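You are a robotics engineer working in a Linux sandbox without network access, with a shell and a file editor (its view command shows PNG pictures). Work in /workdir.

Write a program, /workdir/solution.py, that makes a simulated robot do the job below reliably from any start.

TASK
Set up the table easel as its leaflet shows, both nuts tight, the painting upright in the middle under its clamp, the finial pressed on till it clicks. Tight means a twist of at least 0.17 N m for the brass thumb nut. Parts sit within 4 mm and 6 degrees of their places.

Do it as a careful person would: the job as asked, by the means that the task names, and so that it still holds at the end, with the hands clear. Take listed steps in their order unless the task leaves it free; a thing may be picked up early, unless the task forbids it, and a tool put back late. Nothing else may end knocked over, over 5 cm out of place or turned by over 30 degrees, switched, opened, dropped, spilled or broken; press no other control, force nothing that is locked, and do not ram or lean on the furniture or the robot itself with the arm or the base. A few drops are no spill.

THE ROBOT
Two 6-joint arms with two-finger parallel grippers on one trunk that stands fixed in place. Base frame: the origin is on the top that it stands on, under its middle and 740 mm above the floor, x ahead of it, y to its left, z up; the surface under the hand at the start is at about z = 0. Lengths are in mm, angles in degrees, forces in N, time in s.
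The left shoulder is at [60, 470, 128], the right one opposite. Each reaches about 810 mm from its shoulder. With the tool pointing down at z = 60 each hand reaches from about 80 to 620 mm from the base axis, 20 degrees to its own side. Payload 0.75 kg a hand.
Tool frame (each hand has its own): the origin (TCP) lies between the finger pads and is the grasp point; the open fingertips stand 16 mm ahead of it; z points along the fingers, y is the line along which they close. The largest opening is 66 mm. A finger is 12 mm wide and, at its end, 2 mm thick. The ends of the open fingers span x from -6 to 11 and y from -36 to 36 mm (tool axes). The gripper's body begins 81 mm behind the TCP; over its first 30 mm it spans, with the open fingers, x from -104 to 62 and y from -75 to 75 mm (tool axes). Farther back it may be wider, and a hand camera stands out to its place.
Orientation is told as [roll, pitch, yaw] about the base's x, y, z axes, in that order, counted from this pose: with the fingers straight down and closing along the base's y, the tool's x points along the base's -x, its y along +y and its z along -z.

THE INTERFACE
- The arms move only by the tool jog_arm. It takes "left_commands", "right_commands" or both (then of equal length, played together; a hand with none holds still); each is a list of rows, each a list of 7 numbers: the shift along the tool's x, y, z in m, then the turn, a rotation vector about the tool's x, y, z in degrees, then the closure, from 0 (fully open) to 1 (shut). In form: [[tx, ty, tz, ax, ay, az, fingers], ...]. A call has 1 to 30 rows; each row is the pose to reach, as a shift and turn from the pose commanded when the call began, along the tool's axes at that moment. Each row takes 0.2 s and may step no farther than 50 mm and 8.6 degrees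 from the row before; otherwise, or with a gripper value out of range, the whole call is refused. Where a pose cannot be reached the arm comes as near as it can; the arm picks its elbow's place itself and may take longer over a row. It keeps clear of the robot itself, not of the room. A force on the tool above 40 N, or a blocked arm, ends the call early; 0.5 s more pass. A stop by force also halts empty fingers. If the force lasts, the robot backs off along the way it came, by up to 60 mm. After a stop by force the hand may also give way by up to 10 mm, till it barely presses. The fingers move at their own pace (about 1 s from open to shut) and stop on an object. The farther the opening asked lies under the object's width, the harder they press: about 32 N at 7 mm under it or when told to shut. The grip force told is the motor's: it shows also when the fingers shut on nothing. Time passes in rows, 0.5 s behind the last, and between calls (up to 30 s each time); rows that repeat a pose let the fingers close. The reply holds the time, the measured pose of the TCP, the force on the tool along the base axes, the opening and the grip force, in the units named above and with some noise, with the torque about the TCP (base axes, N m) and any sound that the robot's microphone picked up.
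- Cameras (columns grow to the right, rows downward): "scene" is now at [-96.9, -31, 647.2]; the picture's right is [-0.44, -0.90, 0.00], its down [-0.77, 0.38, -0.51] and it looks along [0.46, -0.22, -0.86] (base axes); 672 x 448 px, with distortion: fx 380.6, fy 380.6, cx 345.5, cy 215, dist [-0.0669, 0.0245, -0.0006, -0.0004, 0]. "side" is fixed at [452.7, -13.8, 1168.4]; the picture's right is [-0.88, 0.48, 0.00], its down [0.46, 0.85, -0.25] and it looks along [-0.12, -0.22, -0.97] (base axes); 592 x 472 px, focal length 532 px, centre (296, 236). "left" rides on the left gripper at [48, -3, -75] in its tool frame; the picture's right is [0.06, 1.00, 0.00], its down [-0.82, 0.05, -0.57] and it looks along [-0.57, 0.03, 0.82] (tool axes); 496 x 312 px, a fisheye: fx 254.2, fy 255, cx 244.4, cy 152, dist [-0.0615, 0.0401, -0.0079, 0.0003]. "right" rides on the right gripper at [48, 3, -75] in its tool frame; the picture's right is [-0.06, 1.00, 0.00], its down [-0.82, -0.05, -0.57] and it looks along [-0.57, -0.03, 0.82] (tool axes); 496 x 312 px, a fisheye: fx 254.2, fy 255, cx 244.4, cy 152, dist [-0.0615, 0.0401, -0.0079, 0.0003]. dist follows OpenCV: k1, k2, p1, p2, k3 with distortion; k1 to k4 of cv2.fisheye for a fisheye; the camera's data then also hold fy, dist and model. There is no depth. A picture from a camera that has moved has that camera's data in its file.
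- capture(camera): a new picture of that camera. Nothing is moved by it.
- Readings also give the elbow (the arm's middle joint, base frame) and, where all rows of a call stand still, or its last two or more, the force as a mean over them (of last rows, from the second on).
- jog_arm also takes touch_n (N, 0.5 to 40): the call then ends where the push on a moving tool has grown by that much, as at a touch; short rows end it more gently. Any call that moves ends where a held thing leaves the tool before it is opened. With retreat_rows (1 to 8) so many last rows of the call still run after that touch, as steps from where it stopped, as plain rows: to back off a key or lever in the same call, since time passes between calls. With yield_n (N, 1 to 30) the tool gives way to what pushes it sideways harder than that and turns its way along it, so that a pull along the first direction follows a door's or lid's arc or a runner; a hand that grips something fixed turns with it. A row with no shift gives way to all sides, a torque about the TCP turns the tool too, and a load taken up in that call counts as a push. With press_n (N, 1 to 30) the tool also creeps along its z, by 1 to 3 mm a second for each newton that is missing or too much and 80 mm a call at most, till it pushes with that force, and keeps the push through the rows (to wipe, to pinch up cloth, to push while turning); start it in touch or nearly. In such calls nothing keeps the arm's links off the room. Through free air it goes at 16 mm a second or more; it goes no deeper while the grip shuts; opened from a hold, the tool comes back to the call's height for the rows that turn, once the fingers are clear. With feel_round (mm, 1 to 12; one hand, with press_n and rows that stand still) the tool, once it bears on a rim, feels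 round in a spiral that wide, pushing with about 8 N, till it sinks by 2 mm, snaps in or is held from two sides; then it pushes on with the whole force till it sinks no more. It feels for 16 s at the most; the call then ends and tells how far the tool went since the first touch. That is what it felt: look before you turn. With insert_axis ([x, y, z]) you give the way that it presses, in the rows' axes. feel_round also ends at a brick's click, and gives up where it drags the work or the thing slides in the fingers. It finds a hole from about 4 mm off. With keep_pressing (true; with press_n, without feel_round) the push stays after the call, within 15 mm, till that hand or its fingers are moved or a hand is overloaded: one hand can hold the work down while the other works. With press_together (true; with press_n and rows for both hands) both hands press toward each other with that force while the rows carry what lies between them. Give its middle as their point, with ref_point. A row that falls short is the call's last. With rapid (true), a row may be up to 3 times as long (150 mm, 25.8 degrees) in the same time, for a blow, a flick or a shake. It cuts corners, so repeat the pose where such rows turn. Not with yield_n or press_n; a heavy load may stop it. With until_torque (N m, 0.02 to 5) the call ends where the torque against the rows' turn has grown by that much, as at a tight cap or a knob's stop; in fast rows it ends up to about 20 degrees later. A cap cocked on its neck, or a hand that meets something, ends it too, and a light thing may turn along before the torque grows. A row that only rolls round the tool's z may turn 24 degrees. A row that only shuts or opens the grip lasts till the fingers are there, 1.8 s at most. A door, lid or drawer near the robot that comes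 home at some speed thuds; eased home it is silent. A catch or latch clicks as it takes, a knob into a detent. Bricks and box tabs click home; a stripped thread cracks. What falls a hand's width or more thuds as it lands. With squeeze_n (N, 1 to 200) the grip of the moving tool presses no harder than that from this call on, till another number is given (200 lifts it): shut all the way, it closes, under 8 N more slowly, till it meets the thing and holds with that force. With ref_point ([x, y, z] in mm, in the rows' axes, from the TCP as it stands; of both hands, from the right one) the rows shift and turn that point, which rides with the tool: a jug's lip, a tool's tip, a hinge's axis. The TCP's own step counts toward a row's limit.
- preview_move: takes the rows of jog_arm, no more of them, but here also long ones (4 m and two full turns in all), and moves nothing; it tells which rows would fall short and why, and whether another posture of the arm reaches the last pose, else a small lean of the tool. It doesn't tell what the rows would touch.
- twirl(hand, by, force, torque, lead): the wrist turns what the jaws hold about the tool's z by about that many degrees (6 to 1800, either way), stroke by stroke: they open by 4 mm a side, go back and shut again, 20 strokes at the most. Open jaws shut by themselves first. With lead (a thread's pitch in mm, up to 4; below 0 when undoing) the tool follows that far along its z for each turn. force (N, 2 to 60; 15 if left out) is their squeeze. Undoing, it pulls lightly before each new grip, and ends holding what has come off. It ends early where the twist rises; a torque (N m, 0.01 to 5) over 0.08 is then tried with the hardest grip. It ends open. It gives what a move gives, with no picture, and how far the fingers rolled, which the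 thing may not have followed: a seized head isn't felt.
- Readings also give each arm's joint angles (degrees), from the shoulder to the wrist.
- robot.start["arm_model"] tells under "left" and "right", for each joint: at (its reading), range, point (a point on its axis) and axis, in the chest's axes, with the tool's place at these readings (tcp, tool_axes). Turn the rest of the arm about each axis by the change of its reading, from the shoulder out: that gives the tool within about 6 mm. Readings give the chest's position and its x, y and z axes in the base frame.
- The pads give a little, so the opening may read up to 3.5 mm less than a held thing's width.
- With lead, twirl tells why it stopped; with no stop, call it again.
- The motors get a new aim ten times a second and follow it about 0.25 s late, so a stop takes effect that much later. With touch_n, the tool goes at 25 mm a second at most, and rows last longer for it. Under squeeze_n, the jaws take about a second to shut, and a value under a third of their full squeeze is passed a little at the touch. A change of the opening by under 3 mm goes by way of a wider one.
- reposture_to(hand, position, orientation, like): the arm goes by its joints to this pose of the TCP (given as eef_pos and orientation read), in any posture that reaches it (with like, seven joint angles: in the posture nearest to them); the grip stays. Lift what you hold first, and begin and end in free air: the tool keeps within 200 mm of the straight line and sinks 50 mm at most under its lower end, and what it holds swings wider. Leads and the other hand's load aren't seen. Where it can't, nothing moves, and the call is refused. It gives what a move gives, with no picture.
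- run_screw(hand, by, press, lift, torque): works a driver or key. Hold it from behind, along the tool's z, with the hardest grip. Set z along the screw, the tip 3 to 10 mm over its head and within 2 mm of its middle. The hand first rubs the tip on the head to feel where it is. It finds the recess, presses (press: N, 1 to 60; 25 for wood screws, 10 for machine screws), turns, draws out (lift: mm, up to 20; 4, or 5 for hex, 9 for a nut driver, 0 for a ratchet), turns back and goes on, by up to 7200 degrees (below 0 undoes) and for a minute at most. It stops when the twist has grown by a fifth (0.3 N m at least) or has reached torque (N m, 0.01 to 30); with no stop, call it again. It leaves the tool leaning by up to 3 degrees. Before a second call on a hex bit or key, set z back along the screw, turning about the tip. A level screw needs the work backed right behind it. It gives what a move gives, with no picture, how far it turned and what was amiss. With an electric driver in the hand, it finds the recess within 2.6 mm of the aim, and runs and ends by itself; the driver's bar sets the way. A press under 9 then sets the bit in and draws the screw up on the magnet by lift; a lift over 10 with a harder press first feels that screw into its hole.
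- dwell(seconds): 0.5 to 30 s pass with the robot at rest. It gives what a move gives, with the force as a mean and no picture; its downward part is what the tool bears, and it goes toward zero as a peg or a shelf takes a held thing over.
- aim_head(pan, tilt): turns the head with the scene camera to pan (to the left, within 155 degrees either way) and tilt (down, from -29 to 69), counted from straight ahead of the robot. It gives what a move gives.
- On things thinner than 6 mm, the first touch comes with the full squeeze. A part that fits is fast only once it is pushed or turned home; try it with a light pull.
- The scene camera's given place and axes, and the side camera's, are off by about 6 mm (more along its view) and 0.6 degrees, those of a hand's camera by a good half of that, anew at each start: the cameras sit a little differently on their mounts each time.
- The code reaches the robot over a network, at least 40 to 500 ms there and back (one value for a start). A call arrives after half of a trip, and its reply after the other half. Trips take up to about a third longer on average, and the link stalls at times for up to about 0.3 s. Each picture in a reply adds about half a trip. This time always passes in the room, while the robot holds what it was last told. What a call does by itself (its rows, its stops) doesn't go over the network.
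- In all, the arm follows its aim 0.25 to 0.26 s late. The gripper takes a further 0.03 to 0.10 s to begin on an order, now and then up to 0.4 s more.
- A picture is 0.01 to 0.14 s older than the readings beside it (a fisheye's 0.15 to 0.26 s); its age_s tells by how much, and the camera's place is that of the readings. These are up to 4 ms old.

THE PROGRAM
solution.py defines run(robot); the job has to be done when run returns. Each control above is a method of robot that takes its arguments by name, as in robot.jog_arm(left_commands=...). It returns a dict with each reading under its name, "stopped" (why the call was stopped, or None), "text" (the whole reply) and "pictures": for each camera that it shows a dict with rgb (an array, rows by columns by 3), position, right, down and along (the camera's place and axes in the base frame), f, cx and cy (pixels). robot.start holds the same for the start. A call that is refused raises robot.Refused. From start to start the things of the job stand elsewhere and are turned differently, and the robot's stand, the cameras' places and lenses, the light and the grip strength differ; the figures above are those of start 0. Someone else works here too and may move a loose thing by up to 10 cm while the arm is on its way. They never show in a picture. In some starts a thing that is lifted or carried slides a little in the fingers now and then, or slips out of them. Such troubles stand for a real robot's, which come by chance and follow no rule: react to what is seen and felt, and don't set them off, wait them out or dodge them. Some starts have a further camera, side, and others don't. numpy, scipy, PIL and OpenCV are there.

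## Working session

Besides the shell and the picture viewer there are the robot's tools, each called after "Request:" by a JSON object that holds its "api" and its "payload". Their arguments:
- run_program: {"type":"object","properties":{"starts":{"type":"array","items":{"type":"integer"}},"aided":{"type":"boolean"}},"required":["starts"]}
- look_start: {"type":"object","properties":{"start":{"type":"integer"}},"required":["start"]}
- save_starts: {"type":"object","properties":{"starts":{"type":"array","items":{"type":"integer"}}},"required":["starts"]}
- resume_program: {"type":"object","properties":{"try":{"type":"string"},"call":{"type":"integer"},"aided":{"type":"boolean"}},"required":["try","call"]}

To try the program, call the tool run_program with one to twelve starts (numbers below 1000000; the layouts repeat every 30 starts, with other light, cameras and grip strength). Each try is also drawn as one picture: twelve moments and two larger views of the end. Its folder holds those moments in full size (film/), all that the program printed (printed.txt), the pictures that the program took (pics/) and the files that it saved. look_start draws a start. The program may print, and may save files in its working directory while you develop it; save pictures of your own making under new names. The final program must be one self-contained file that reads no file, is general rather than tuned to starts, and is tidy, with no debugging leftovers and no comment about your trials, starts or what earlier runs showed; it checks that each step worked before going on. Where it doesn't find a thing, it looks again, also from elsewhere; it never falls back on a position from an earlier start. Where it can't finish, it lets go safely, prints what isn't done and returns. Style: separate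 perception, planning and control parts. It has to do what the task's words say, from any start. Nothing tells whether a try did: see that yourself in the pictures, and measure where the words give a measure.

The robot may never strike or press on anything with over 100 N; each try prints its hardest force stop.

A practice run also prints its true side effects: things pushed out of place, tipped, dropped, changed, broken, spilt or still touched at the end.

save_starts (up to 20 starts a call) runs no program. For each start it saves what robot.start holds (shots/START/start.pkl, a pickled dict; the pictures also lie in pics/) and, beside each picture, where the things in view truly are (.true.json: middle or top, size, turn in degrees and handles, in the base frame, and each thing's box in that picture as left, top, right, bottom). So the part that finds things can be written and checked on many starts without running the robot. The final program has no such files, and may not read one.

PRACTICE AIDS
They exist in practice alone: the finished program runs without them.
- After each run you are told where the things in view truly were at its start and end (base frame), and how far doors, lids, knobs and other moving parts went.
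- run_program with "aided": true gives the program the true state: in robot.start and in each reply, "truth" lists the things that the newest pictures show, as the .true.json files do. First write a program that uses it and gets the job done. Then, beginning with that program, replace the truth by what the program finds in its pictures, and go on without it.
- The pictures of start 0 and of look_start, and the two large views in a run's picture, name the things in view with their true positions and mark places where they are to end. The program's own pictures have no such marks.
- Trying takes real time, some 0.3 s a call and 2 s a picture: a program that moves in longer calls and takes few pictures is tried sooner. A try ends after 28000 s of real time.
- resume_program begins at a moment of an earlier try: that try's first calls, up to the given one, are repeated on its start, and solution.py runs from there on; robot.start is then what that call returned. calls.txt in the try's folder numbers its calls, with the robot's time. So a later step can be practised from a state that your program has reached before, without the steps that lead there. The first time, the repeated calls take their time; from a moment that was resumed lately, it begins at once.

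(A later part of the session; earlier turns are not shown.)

```bash
cd /workdir && wc -l src/*.py && cat src/p00_head.py src/p10_geometry.py src/p15_robot.py
```

```text
     9 src/p00_head.py
   312 src/p10_geometry.py
   118 src/p15_robot.py
   124 src/p20_parts.py
   275 src/p30_vision.py
   167 src/p32_find.py
    64 src/p35_calib.py
    91 src/p37_room.py
   283 src/p40_plan.py
   176 src/p50_arm.py
   385 src/p60_job.py
  2004 total
import collections
import functools
import itertools

import cv2
import numpy as np
from scipy.optimize import least_squares
from scipy.spatial import ConvexHull
from scipy.spatial.transform import Rotation
# ----------------------------------------------------------------------------
# Geometry: poses, solids and shapes (mm, degrees, 4 x 4 matrices)
# ----------------------------------------------------------------------------
X, Y, Z = np.eye(3)


def turn(vector):
    """Rotation matrix of a rotation vector."""
    return cv2.Rodrigues(np.radians(np.asarray(vector, float)))[0]


def turn_vector(matrix):
    sine = np.array([matrix[2, 1] - matrix[1, 2], matrix[0, 2] - matrix[2, 0], matrix[1, 0] - matrix[0, 1]]) / 2
    cosine = (matrix[0, 0] + matrix[1, 1] + matrix[2, 2] - 1) / 2
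    if cosine < -0.99:
        return Rotation.from_matrix(matrix[:3, :3]).as_rotvec(degrees=True)
    return np.degrees(np.arctan2(np.linalg.norm(sine), cosine)) * unit(sine)


def pose(position=(0, 0, 0), rotation=None):
    result = np.eye(4)
    result[:3, 3] = position
    if rotation is not None:
        result[:3, :3] = rotation[:3, :3]
    return result


def shift(x=0.0, y=0.0, z=0.0):
    return pose((x, y, z))


def spin(axis, angle):
    return pose(rotation=turn(axis * angle))


def inverse(frame):
    return pose(-frame[:3, :3].T @ frame[:3, 3], frame[:3, :3].T)


def apply(frame, points):
    return np.asarray(points, float) @ frame[:3, :3].T + frame[:3, 3]


def from_twist(twist):
    return pose(twist[:3], turn(twist[3:]))


def to_twist(frame):
    return np.r_[frame[:3, 3], turn_vector(frame)]


def difference(frame, other):
    """The shift and turn that take other to frame, along the axes that both are told in."""
    return np.r_[frame[:3, 3] - other[:3, 3], turn_vector(frame[:3, :3] @ other[:3, :3].T)]


def moved(frame, offset):
    """The frame shifted along the axes that it is told in."""
    return pose(frame[:3, 3] + offset, frame)


def blend(start, end, share):
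    swing = turn_vector(start[:3, :3].T @ end[:3, :3])
    return pose(start[:3, 3] + share * (end[:3, 3] - start[:3, 3]), start[:3, :3] @ turn(share * swing))


def lying(x, y, yaw, z=0.0):
    return pose((x, y, z), turn(Z * yaw))


def yaw_of(frame):
    return np.degrees(np.arctan2(frame[1, 0], frame[0, 0]))


def angle_between(a, b):
    return np.degrees(np.arctan2(np.linalg.norm(np.cross(a, b)), np.dot(a, b)))


def wrapped(angle, period=360.0):
    return (angle + period / 2) % period - period / 2


def unit(vectors):
    return vectors / np.maximum(np.linalg.norm(vectors, axis=-1, keepdims=True), 1e-12)


class Convex:
    """A convex solid: its planes, and points along its creases with the two faces that meet there."""

    SPACING = 2.0

    def __init__(self, normals, offsets, creases, frame, rings=()):
        frame = np.eye(4) if frame is None else frame
        rotation = frame[:3, :3]
        self.frame = frame
        self.normals = np.asarray(normals, float) @ rotation.T
        self.offsets = np.asarray(offsets, float) + self.normals @ frame[:3, 3]
        self.points = apply(frame, creases[0])
        self.tangents, self.face_a, self.face_b = (part @ rotation.T for part in creases[1:])
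        self.rings = np.array(rings, float)
        self.bounds = np.array([creases[0].min(axis=0), creases[0].max(axis=0)])

    def distance(self, points):
        """Signed distance, exact before the faces and a lower bound elsewhere."""
        return (points @ self.normals.T - self.offsets).max(axis=-1)

    def span(self, origins, directions):
        """Where rays enter and leave the solid."""
        rate = directions @ self.normals.T
        rate[np.abs(rate) < 1e-9] = 1e-9
        reach = (self.offsets - origins @ self.normals.T) / rate
        return np.where(rate < 0, reach, -np.inf).max(axis=1), np.where(rate > 0, reach, np.inf).min(axis=1)

    def outline(self, eye):
        """Points, tangents and normals where the sight from eye grazes a turned solid."""
        eye = apply(inverse(self.frame), eye)
        bearing, away = np.arctan2(eye[1], eye[0]), max(np.hypot(eye[0], eye[1]), 1e-6)
        radius, height, slope = self.rings.T
        cosine = (radius + slope * (eye[2] - height)) / away
        radius, height, slope, cosine = (part[np.abs(cosine) < 1] for part in (radius, height, slope, cosine))
        angle = np.r_[bearing + np.arccos(cosine), bearing - np.arccos(cosine)]
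        radius, height, slope = np.tile([radius, height, slope], 2)
        points = np.c_[radius * np.cos(angle), radius * np.sin(angle), height]
        normals = unit(np.c_[np.cos(angle), np.sin(angle), -slope])
        tangents = unit(np.cross(normals, points - eye))
        rotation = self.frame[:3, :3]
        return apply(self.frame, points), tangents @ rotation.T, normals @ rotation.T


def spread(length, spacing):
    """Evenly spaced shares of a length that keep off its ends."""
    count = int(np.clip(round(length / spacing), 2, 48))
    return (np.arange(count) + 0.7) / (count + 0.4)


def polyhedron(corners, frame=None):
    """The convex solid round some corners."""
    corners, creases = np.array(corners, float), []
    hull = ConvexHull(corners)
    for facet, neighbours in enumerate(hull.neighbors):
        for other in neighbours[neighbours > facet]:
            face_a, face_b = hull.equations[[facet, other], :3]
            if face_a @ face_b < 0.999:
                start, end = corners[np.intersect1d(hull.simplices[facet], hull.simplices[other])]
                creases += [(start + share * (end - start), unit(end - start), face_a, face_b)
                            for share in spread(np.linalg.norm(end - start), Convex.SPACING)]
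    planes = np.unique(hull.equations.round(7), axis=0)
    return Convex(planes[:, :3], -planes[:, 3], np.array(creases).transpose(1, 0, 2), frame)


def block(xs, ys, zs, frame=None):
    return polyhedron(list(itertools.product(xs, ys, zs)), frame)


def bevelled(width, depth, height, bevel):
    """An upright bar with a bevel round its top."""
    return polyhedron([(i * (width / 2 - less), j * (depth / 2 - less), z) for i in (-1, 1) for j in (-1, 1)
                       for less, z in ((0, 0), (0, height - bevel), (bevel, height))])


def bar(width, depth, zs, x=0.0, y=0.0, frame=None):
    return block((x - width / 2, x + width / 2), (y - depth / 2, y + depth / 2), zs, frame)


def turned(profile, frame=None, sides=16):
    """A convex solid of revolution about z, from its (radius, height) profile, bottom to top."""
    profile = np.array(profile, float)
    around = np.arange(sides) * 2 * np.pi / sides
    normals, offsets, rings, creases = [Z, -Z], [profile[-1, 1], -profile[0, 1]], [], []
    for (r0, z0), (r1, z1) in zip(profile, profile[1:]):
        slope = (r1 - r0) / (z1 - z0)
        side = unit(np.c_[np.cos(around), np.sin(around), np.full(sides, -slope)])
        normals.extend(side)
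        offsets.extend([(0.99 * r0 - slope * z0) / np.hypot(1, slope)] * sides)
        for share in spread(np.hypot(r1 - r0, z1 - z0), Convex.SPACING):
            rings.append((r0 + share * (r1 - r0), z0 + share * (z1 - z0), slope))
    runs = unit(np.r_[[(1, 0)], np.diff(profile, axis=0), [(-1, 0)]])
    for (radius, height), *pair in zip(profile, runs, runs[1:]):
        count = int(np.clip(2 * np.pi * radius / Convex.SPACING, 16, 48))
        for angle in np.arange(count) * 2 * np.pi / count:
            out = np.array([np.cos(angle), np.sin(angle), 0])
            creases.append((radius * out + height * Z, np.cross(Z, out), *(up * out - wide * Z for wide, up in pair)))
    return Convex(normals, offsets, np.array(creases).transpose(1, 0, 2), frame, rings)


def rod(diameter, zs, x=0.0, y=0.0, frame=None):
    place = shift(x, y) if frame is None else frame @ shift(x, y)
    return turned([(diameter / 2, zs[0]), (diameter / 2, zs[1])], place)


class Bulk:
    """The room that something takes up, as boxes: their frames and half sizes."""

    FAR = 60.0

    def __init__(self, frames=np.zeros((0, 4, 4)), halves=np.zeros((0, 3))):
        self.frames, self.halves = frames, halves

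    @classmethod
    def of(cls, *limits):
        """Boxes from their (low, high) limits along x, y and z."""
        limits = np.array(limits, float)
        return cls(np.array([pose(middle) for middle in limits.mean(axis=2)]), np.ptp(limits, axis=2) / 2)

    @classmethod
    def joined(cls, bulks):
        bulks = [cls(), *bulks]
        return cls(np.concatenate([bulk.frames for bulk in bulks]), np.concatenate([bulk.halves for bulk in bulks]))

    def at(self, frame):
        return Bulk(frame @ self.frames, self.halves)

    def grown(self, margin):
        return Bulk(self.frames, self.halves + margin)

    def lowest(self):
        return (self.frames[:, 2, 3] - (np.abs(self.frames[:, 2, :3]) * self.halves).sum(axis=1)).min(initial=np.inf)

    def gap(self, other):
        """A lower bound of the distance to the other boxes, from their separating axes; FAR at the most."""
        between = other.frames[None, :, :3, 3] - self.frames[:, None, :3, 3]
        radii = np.linalg.norm(self.halves, axis=1)[:, None] + np.linalg.norm(other.halves, axis=1)
        mine, theirs = np.nonzero(np.linalg.norm(between, axis=2) < radii + self.FAR)
        a, b = self.frames[mine, :3, :3], other.frames[theirs, :3, :3]
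        rows_a, rows_b = np.swapaxes(a, 1, 2), np.swapaxes(b, 1, 2)
        crossed = unit(np.cross(rows_a[:, :, None], rows_b[:, None]).reshape(-1, 9, 3))
        axes = np.concatenate([rows_a, rows_b, crossed], axis=1)
        gaps = (np.abs(axes @ between[mine, theirs, :, None]) - np.abs(axes @ a) @ self.halves[mine, :, None]
                - np.abs(axes @ b) @ other.halves[theirs, :, None])
        gaps[np.linalg.norm(axes, axis=2) < 0.5] = -np.inf
        return gaps.max(axis=(1, 2), initial=-np.inf).min(initial=self.FAR)


class Shape:
    """A rigid part: convex solids with convex holes cut out of them."""

    def __init__(self, solids, holes=()):
        self.solids, self.holes = list(solids), list(holes)
        pieces = self.solids + self.holes
        points, tangents, face_a, face_b = (np.concatenate([getattr(piece, name) for piece in pieces])
                                            for name in ("points", "tangents", "face_a", "face_b"))
        corners = [unit(i * face_a + j * face_b) for i, j in itertools.product((1, -1), repeat=2)]
        filled = np.array([self.contains(points + 0.4 * corner) for corner in corners])
        is_crease = filled.sum(axis=0) % 2 == 1
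        outward = unit(sum(np.where(inside[:, None], -corner, corner) for inside, corner in zip(filled, corners)))
        self.points, self.tangents, self.outward = (part[is_crease] for part in (points, tangents, outward))
        self.faces = np.array([face_a, face_b])[:, is_crease]
        hull = np.concatenate([solid.points for solid in self.solids])
        self.low, self.high = hull.min(axis=0), hull.max(axis=0)
        self.centre = (self.low + self.high) / 2
        self.radius = np.linalg.norm(self.high - self.low) / 2
        self.bulk = Bulk(np.array([solid.frame @ pose(solid.bounds.mean(axis=0)) for solid in self.solids]),
                         np.array([np.ptp(solid.bounds, axis=0) / 2 for solid in self.solids]))

    def distance(self, points):
        return np.min([solid.distance(points) for solid in self.solids], axis=0)

    def contains(self, points):
        inside = self.distance(points) < 0
        for hole in self.holes:
            inside &= hole.distance(points) > 0
        return inside

    def edges(self, eye):
        """Sharp creases and outlines as they may show from eye: points, tangents, outward directions."""
        is_sharp = (self.faces[0] * self.faces[1]).sum(axis=1) < 0.5
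        is_outline = (self.faces * (eye - self.points)).sum(axis=2).prod(axis=0) < 0
        parts = [tuple(part[is_sharp | is_outline] for part in (self.points, self.tangents, self.outward))]
        for solid in self.solids:
            if len(solid.rings):
                points, tangents, normals = solid.outline(eye)
                free = ~self.contains(points + 0.3 * normals)
                parts.append((points[free], tangents[free], normals[free]))
        return tuple(np.concatenate(part) for part in zip(*parts))

    def hides(self, points, eye):
        """Whether the shape lies between the points and the eye."""
        directions = eye - points
        length = np.linalg.norm(directions, axis=1)
        directions = directions / length[:, None]
        hidden = np.zeros(len(points), bool)
        near = np.linalg.norm(np.cross(self.centre - points, directions), axis=1) < self.radius
        if not near.any():
            return hidden
        points, directions, length = points[near], directions[near], length[near]
        gaps = [hole.span(points, directions) for hole in self.holes]
        for solid in self.solids:
            enter, leave = solid.span(points, directions)
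            enter, leave = np.maximum(enter, 0), np.minimum(leave, length)
            through = leave - enter
            for gap_in, gap_out in gaps:
                through = through - np.maximum(np.minimum(leave, gap_out) - np.maximum(enter, gap_in), 0)
            hidden[near] |= through > 0.05
        return hidden


class Wires:
    """Straight edges that are known to show, such as those of the fingers in the hand's own camera."""

    def __init__(self, segments):
        points, tangents = [], []
        for start, end in np.array(segments, float):
            shares = spread(np.linalg.norm(end - start), 1.0)
            points.append(start + shares[:, None] * (end - start))
            tangents.append(np.tile(unit(end - start), (len(shares), 1)))
        self.points, self.tangents = np.concatenate(points), np.concatenate(tangents)

    def edges(self, eye):
        return self.points, self.tangents, 0 * self.points

    def hides(self, points, eye):
        return np.zeros(len(points), bool)
# ----------------------------------------------------------------------------
# The robot's build: kinematics, bulk and hand cameras
# ----------------------------------------------------------------------------
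SIDES = ("right", "left")
SHOULDER = {"right": np.array([60.0, -470.0, 128.0]), "left": np.array([60.0, 470.0, 128.0])}
JOINT_SIGNS = {"right": np.ones(6), "left": np.array([-1.0, 1, 1, -1, 1, -1])}
ELBOW_BEND, UPPER_ARM, FOREARM, HAND = 59.55, 300.0, 300.0, 199.7
JOINT_RANGES = np.array([[-120, 120], [-45, 67], [20, 165], [-140, 140], [12, 123], [-171, 171]], float)
POINTING_DOWN = spin(Y, 180)
FULL_OPENING = 66.0
PINCH = np.array([2.5, 0.0, 10.0])
"""The point between the fingers, a little behind their tips, that is put on a part's grasp point."""


def link_frames(side, joints):
    """Frames of the waist, upper arm, elbow, forearm, wrist and tool."""
    waist = pose(SHOULDER[side]) @ spin(Z, joints[0])
    upper = waist @ spin(Y, joints[1])
    elbow = upper @ shift(ELBOW_BEND, 0, UPPER_ARM) @ spin(Y, joints[2] - 90)
    fore = elbow @ spin(X, joints[3])
    wrist = fore @ shift(FOREARM) @ spin(Y, joints[4])
    return waist, upper, elbow, fore, wrist, wrist @ spin(X, joints[5]) @ shift(HAND) @ spin(Y, 90)


def tool_at(side, joints):
    return link_frames(side, joints)[-1]


def joint_rates(side, joints):
    """How the tool shifts and turns (base axes) for a degree of each joint."""
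    frames = link_frames(side, joints)
    axes = np.array([frame[:3, column] for frame, column in zip(frames, (2, 1, 1, 0, 1, 2))])
    levers = np.array([frames[-1][:3, 3] - frame[:3, 3] for frame in frames])
    return np.r_[np.radians(np.cross(axes, levers)).T, axes.T]


def joints_for(side, tool):
    """The elbow-up joint angles that put the tool there, or None beyond the arm's length."""
    wrist = tool[:3, 3] - HAND * tool[:3, 2] - SHOULDER[side]
    reach, upper = np.linalg.norm(wrist), np.hypot(ELBOW_BEND, UPPER_ARM)
    if not 60 < reach < upper + FOREARM - 0.1:
        return None
    bend = np.arctan2(ELBOW_BEND, UPPER_ARM)
    at_shoulder = np.arccos((upper ** 2 + reach ** 2 - FOREARM ** 2) / (2 * upper * reach))
    at_elbow = np.arccos((upper ** 2 + FOREARM ** 2 - reach ** 2) / (2 * upper * FOREARM))
    arm = np.degrees([np.arctan2(wrist[1], wrist[0]), np.arccos(wrist[2] / reach) - at_shoulder - bend,
                      np.pi - at_elbow + bend])
    rest = (turn(Z * arm[0]) @ turn(Y * (arm[1] + arm[2] - 90))).T @ tool[:3, :3] @ turn(Y * -90)
    hand = [np.arctan2(rest[1, 0], -rest[2, 0]), np.arccos(np.clip(rest[0, 0], -1, 1)),
            np.arctan2(rest[0, 1], rest[0, 2])]
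    return np.r_[arm, np.degrees(hand)]


def sag_and_friction(side, joints):
    """By how much each joint hangs off its aim, and how far it trails a moving aim."""
    waist, _, elbow, _, wrist, tool = link_frames(side, joints)
    levers = apply(inverse(waist), [elbow[:3, 3], wrist[:3, 3], apply(tool, -110 * Z)])[:, 0]
    load = levers @ (0.75, 0.35, 1.0) / 580
    return np.array([0, 1.15 * load, 0.35, 0, 0, 0]), np.array([0.15, 0.95 * abs(load), 0.4, 0.16, 0.22, 0.2])


def octagon(width, zs):
    strip = Bulk.of([(-width / 2, width / 2), (-0.21 * width, 0.21 * width), zs])
    return Bulk.joined(strip.at(spin(Z, yaw)) for yaw in (0, 45, 90, 135))


SHOULDER_BULK = Bulk.of([(-28, 28), (-48, 48), (-58, 26)])
UPPER_ARM_BULK = Bulk.of([(-18, 18), (-20, 20), (70, 318)], [(10, 95), (-48, 48), (270, 328)])
FOREARM_BULK = Bulk.of([(0, 200), (-45, 45), (-32, 32)], [(200, 325), (-48, 48), (-35, 35)])
WRIST_BULK = Bulk.of([(-25, 75), (-42, 42), (-45, 45)])
PEDESTAL_BULK = Bulk.joined([octagon(194, (-128, -118)), octagon(136, (-128, -56)), Bulk.of([(-190, 0), (-50, 50), (-128, -70)])])
HAND_BULK = Bulk.of([(-32, 32), (-75, 75), (-111, -69)], [(-40, 30), (-32, 32), (-170, -111)],
                    [(-106, -32), (-25, 25), (-142, -88)], [(20, 64), (-13, 13), (-96, -67)])
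FINGER_SLICES = np.array([[(-4, 10), (0, 5), (8, 17)], [(-8, 13), (0.5, 10), (-3, 8)], [(-13, 16), (1.5, 16), (-16, -3)],
                          [(-19, 20), (3, 24), (-32, -16)], [(-26, 27), (4, 42), (-69, -32)]], float)
FINGER_BULKS = [Bulk.of(*(FINGER_SLICES * np.array([1, sign, 1])[:, None])) for sign in (1, -1)]
GUARD_BALLS = np.array([(x, sign * y, z, radius) for sign in (1, -1)
                        for x, y, z, radius in ((-25, 48, -135, 66), (-6, 37, -51, 32), (2, 38, 4, 14))], float)


def guard_gap(side, tool):
    """At the most, how far the hand is from the zone round its pedestal that the robot itself keeps it out of."""
    centres = apply(tool, GUARD_BALLS[:, :3])
    beside = np.linalg.norm(centres[:, :2] - SHOULDER[side][:2], axis=1) - 99
    return np.min(np.hypot(np.maximum(beside, 0), np.maximum(centres[:, 2] - 79, 0)) - GUARD_BALLS[:, 3])


def fingers_bulk(opening):
    return Bulk.joined(bulk.at(shift(y=sign * opening / 2)) for bulk, sign in zip(FINGER_BULKS, (1, -1)))


def arm_bulks(side, joints, load):
    """The bulks of the shoulder, upper arm, forearm and hand; load rides along, and is told in the tool's axes."""
    waist, upper, _, fore, wrist, tool = link_frames(side, joints)
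    return (SHOULDER_BULK.at(waist), UPPER_ARM_BULK.at(upper), FOREARM_BULK.at(fore),
            Bulk.joined([WRIST_BULK.at(wrist), HAND_BULK.at(tool), load.at(tool)]))


def camera_mount(sign):
    axes = np.array([[0.06 * sign, 0.998, 0], [-0.817, 0.049 * sign, -0.575], [-0.574, 0.034 * sign, 0.818]])
    return pose((48, -3 * sign, -75), Rotation.from_matrix(axes.T).as_matrix())


NOMINAL_MOUNT = {"right": camera_mount(-1), "left": camera_mount(1)}
FINGER_LINES = np.array([[[8.52, 33.35, 17.51], [-1.18, 32.96, 16.44]], [[-3.0, 33.53, 16.44], [-24.69, 39.27, -47.38]],
                         [[6.24, 39.42, 18.35], [16.06, 58.2, -28.59]], [[4.78, 40.09, -26.55], [8.69, 40.96, -43.65]],
                         [[10.22, 40.52, -43.8], [18.56, 42.23, -52.8]], [[17.83, 41.6, -55.02], [6.51, 41.44, -55.13]]])
OPEN_FINGERS = Wires(np.r_[FINGER_LINES, FINGER_LINES * (1, -1, 1)])
FINGER_HULLS = ([(9.5, -0.5, 18.5), (-2, -0.5, 18), (9.5, 2, 18.5), (-2, 2, 18), (22, 4, -38), (22, 17, -25),
                 (22, 24, -38), (-25, 5.5, -52), (-25, 24, -52)],
                [(21, 3.5, -37), (27, 4.5, -45), (27, 5, -56), (21, 25, -37), (27, 25, -45), (27, 25, -56), (-25, 5.5, -52),
                 (-25, 25, -52), (22, 6, -82), (-22, 6, -82), (22, 40, -82), (-22, 40, -82)])
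FINGERS = [Shape([polyhedron(np.multiply(points, (1, sign, 1))) for points in FINGER_HULLS]) for sign in (1, -1)]


def finger_blockers(mount, opening):
    """The fingers as things that hide others, in the hand camera's axes."""
    return [(finger, inverse(mount) @ shift(y=sign * opening / 2)) for finger, sign in zip(FINGERS, (1, -1))]
```

```bash
cd /workdir && cat src/p20_parts.py
```

```text
# ----------------------------------------------------------------------------
# The kit: its parts, how they may be gripped, and the leaflet's steps
# A part's axes: origin in the middle of its foot, x to the right, y to the back, z up.
# ----------------------------------------------------------------------------
Grasp = collections.namedtuple("Grasp", "tool width cost")


def grasps(point, width, yaws, tilts, cost=0.0, pinch=PINCH):
    """Ways to pinch a part at a point: at yaw 0 the fingers close along its y; a tilt raises the hand's camera."""
    result = []
    for yaw, tilt in itertools.product(yaws, tilts):
        hand = spin(Z, yaw) @ POINTING_DOWN @ spin(Y, tilt) @ pose(-pinch)
        height = max(point[2], TIP_CLEARANCE - fingers_bulk(width).at(hand).lowest())
        result.append(Grasp(shift(point[0], point[1], height) @ hand, width, cost + max(tilt / 35, -tilt / 18)))
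    return result


class Kind:
    """A sort of part. Its symmetry is the turn about z that leaves it as it was, 0 for a round one."""

    def __init__(self, name, shape, colour, symmetry, ways=()):
        self.name, self.shape, self.symmetry = name, shape, symmetry
        self.colours = [colour] * len(shape.solids) if isinstance(colour, str) else colour
        self.turns = [spin(Z, yaw) for yaw in np.arange(0, 360, symmetry or 15)]
        self.grasps = [grasp for grasp in ways if HAND_BULK.at(grasp.tool).gap(shape.bulk) > 3]


TIP_CLEARANCE = 2.5
SLIGHT, ASKANCE = (0, 15, -15, 28, -28), (0, 14, 40, 58)
"""Tilts of the hand. Between the ones named askance, its camera looks along a tall part and can't see the foot."""
BEAM = shift(0, 22.5, 52) @ spin(X, -10)
POST_XS = (-50.0, 50.0)
RED_HOLE, BLUE_HOLE, RECESS = (68.0, -60.5), (96.0, -36.5), (-75.0, -52.5)

BASE = Kind("base", Shape(
    [bar(224, 165, (2, 22)), bar(150, 34, (-38, 0), frame=BEAM)],
    [*(bar(17, 17, (-24, 0), x, 0, BEAM) for x in POST_XS), rod(9, (6, 22), *RED_HOLE), rod(9, (6, 22), *BLUE_HOLE),
     rod(42, (12, 22), *RECESS)]), "light wood", 360)
POST = Kind("post", Shape([bevelled(16, 16, 129, 1.3), turned([(2.9, 129), (2.9, 154), (2, 155)])]), "light wood", 90,
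            grasps((0, 0, 108), 16, [0], ASKANCE))
COLLAR = Kind("collar", Shape([bar(26, 26, (0, 22))], [bar(17.5, 17.5, (0, 22))]), "dark wood", 90,
              grasps((0, 0, 13), 26, [0], SLIGHT + (-40,)))
LEDGE = Kind("ledge", Shape(
    [block((-80, 80), (-2.4, 25), (0, 16)), block((-80, 80), (-25, -2.4), (0, 10)), block((-80, 80), (-25, -20), (10, 16))],
    [*(bar(18, 17.2, (0, 16), x, 11) for x in POST_XS), bar(23.6, 13.2, (5, 16), 0, 11)]), "light wood", 360,
             grasps((0, 0, 9), 50, [0, 180], SLIGHT))
RAIL = Kind("head rail", Shape([bar(136, 26.6, (0, 14))], [*(rod(7.2, (0, 14), x) for x in POST_XS), bar(23.6, 13.2, (0, 14))]),
            "light wood", 180, grasps((0, 0, 9), 26.6, [0], SLIGHT))
NUT = Kind("nut", Shape([rod(23.5, (0, 14))], [rod(6.4, (0, 14))]), "brass", 0,
           grasps((0, 0, 10), 23.5, [0], SLIGHT + (40, -40), pinch=PINCH * Z))
MAST = Kind("mast", Shape([bevelled(22, 12, 190, 2.3), turned([(3.5, 190), (3.5, 199), (2.5, 200)])]), "dark wood", 180,
            grasps((0, 0, 140), 22, [90], ASKANCE) + grasps((0, 0, 140), 12, [0], ASKANCE, cost=0.5))
PAINTING = Kind("painting", Shape([bar(130, 14, (0, 150))]), "painted", 360,
                [grasp for x, yaw in ((-46, 0), (46, 180)) for grasp in grasps((x, 0, 134), 14, [yaw], (0, 8, -12))
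                 + grasps((-x, 0, 134), 14, [yaw], (54, 66))])
CLAMP = Kind("clamp", Shape(
    [block((-20, 20), (-1.8, 24.5), (0, 20)), block((-20, 20), (-19.7, -1.8), (5.5, 20)),
     block((-20, 20), (-24.5, -19.7), (0, 20))], [bar(23.8, 13.7, (0, 20), 0, 11.5)]), "light wood", 360,
             grasps((0, 9, 14), 40, [90, 270], SLIGHT) + grasps((0, 0, 12), 49, [0, 180], SLIGHT, cost=1))
FINIAL = Kind("finial", Shape([turned([(10, 0), (11, 3), (11, 11), (9.6, 15.6), (6.4, 19.1), (2, 21)])]), "light wood", 0,
              grasps((0, 0, 9), 22, [0], SLIGHT))
DIPPER = Kind("dipper", Shape([turned([(19.3, 0), (20, 38)])], [rod(34, (4, 38))]), "green", 0,
              grasps((0, 0, 27), 40, [0], SLIGHT + (40, -40)))
BRUSH_SHAPE = Shape([turned([(4, 0), (3.95, 60), (3.6, 88), (3, 106)]), turned([(3, 106), (3.6, 113), (2.65, 121), (0.55, 128)])])
RED_BRUSH, BLUE_BRUSH = (Kind(colour + " brush", BRUSH_SHAPE, colour, 0, grasps((0, 0, 72), 7.6, [0], ASKANCE))
                         for colour in ("red", "blue"))
RACK = Kind("rack", Shape([bar(60, 260, (0, 26))]), "white", 180)
STAND = Kind("stand", Shape([bar(90, 50, (0, 25))]), "white", 180)
LEAFLET = Kind("leaflet", Shape([bar(422, 3, (0, 301), frame=shift(z=2) @ spin(X, -30))]), "printed", 360)
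CONTENTS = {RACK: [(kind, shift(0, y, 6)) for kind, y in ((RED_BRUSH, -105.7), (BLUE_BRUSH, -60.7), (POST, -10.7),
                                                          (POST, 44.3), (MAST, 99.3))],
            STAND: [(PAINTING, shift(z=8))]}
FULL_RACK = Kind("full rack", Shape([*RACK.shape.solids, bar(16, 16, (26, 135), 0, -10.7), bar(16, 16, (26, 135), 0, 44.3),
                                     bar(22, 12, (26, 196), 0, 99.3)]), ["white", "light wood", "light wood", "dark wood"], 360)
FULL_STAND = Kind("full stand", Shape([bar(130, 14, (8, 158)), *STAND.shape.solids]), ["painted", "white"], 360)
MISTAKABLE = {LEDGE: (0, 180), CLAMP: (0, 90, 180, 270)}
"""The turns in which a part looks much the same from afar."""

Step = collections.namedtuple("Step", "name kind place gates entry slide snug", defaults=(0.0, np.eye(4)))
"""A part's place in the base's axes, and its gates: the parts that guide it there, each with the point where its
close fit begins. Then two heights over that place: where it first comes level with the easel, and from where it may
be left to slide down by itself. Last, how it is nudged as it is set down."""


def on_beam(name, kind, place, gates, *rest, **named):
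    return Step(name, kind, BEAM @ shift(*place), [(guide, apply(BEAM, point)) for guide, point in gates], *rest, **named)


def on_base(name, kind, spot, floor):
    return Step(name, kind, shift(*spot, floor), [("base", np.array([*spot, 22.0]))], 22 - floor)


def on_table(kind):
    return Step(kind.name, kind, None, [], 0.0)


BASE_STEP = on_table(BASE)._replace(place=np.eye(4))
HANDS = list(zip(("left", "right"), POST_XS))
SHOULDERS, STUDS = ([(hand + " post", (x, 0, height)) for hand, x in HANDS] for height in (104, 130.5))
STEPS = [
    *(on_beam(hand + " post", POST, (x, 0, -24), [("base", (x, 0, 0))], 24) for hand, x in HANDS),
    *(on_beam(hand + " collar", COLLAR, (x, 0, 0), [gate], 131, 55) for (hand, x), gate in zip(HANDS, SHOULDERS)),
    on_beam("ledge", LEDGE, (0, -11, 22), SHOULDERS, 109, 45),
    on_beam("head rail", RAIL, (0, 0, 105), STUDS, 26),
    *(on_beam(hand + " nut", NUT, (x, 0, 119), [gate], 12) for (hand, x), gate in zip(HANDS, STUDS)),
    on_beam("mast", MAST, (0, 0, 27), [("head rail", (0, 0, 119)), ("ledge", (0, 0, 38))], 106),
    on_beam("painting", PAINTING, (0, -21.5, 32), [("ledge", (0, -21.5, 38))], 6, snug=shift(y=2.5) @ spin(X, 2)),
    on_beam("clamp", CLAMP, (0, -11.5, 176.5), [("mast", (0, 0, 216))], 50.5, snug=shift(y=1.5)),
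    on_beam("finial", FINIAL, (0, 0, 217), [("mast", (0, 0, 226.5))], 10),
    on_base("dipper", DIPPER, RECESS, 12),
    on_base("red brush", RED_BRUSH, RED_HOLE, 6),
    on_base("blue brush", BLUE_BRUSH, BLUE_HOLE, 6)]


class Thing:
    """A part in the room, where it was last seen. Once it is on the easel, step tells where it belongs."""

    def __init__(self, kind, frame, holder=None):
        self.kind, self.frame, self.holder, self.step = kind, frame, holder, None
        self.is_rough, self.failed_picks = True, []

    @property
    def bulk(self):
        return self.kind.shape.bulk.at(self.frame)
```

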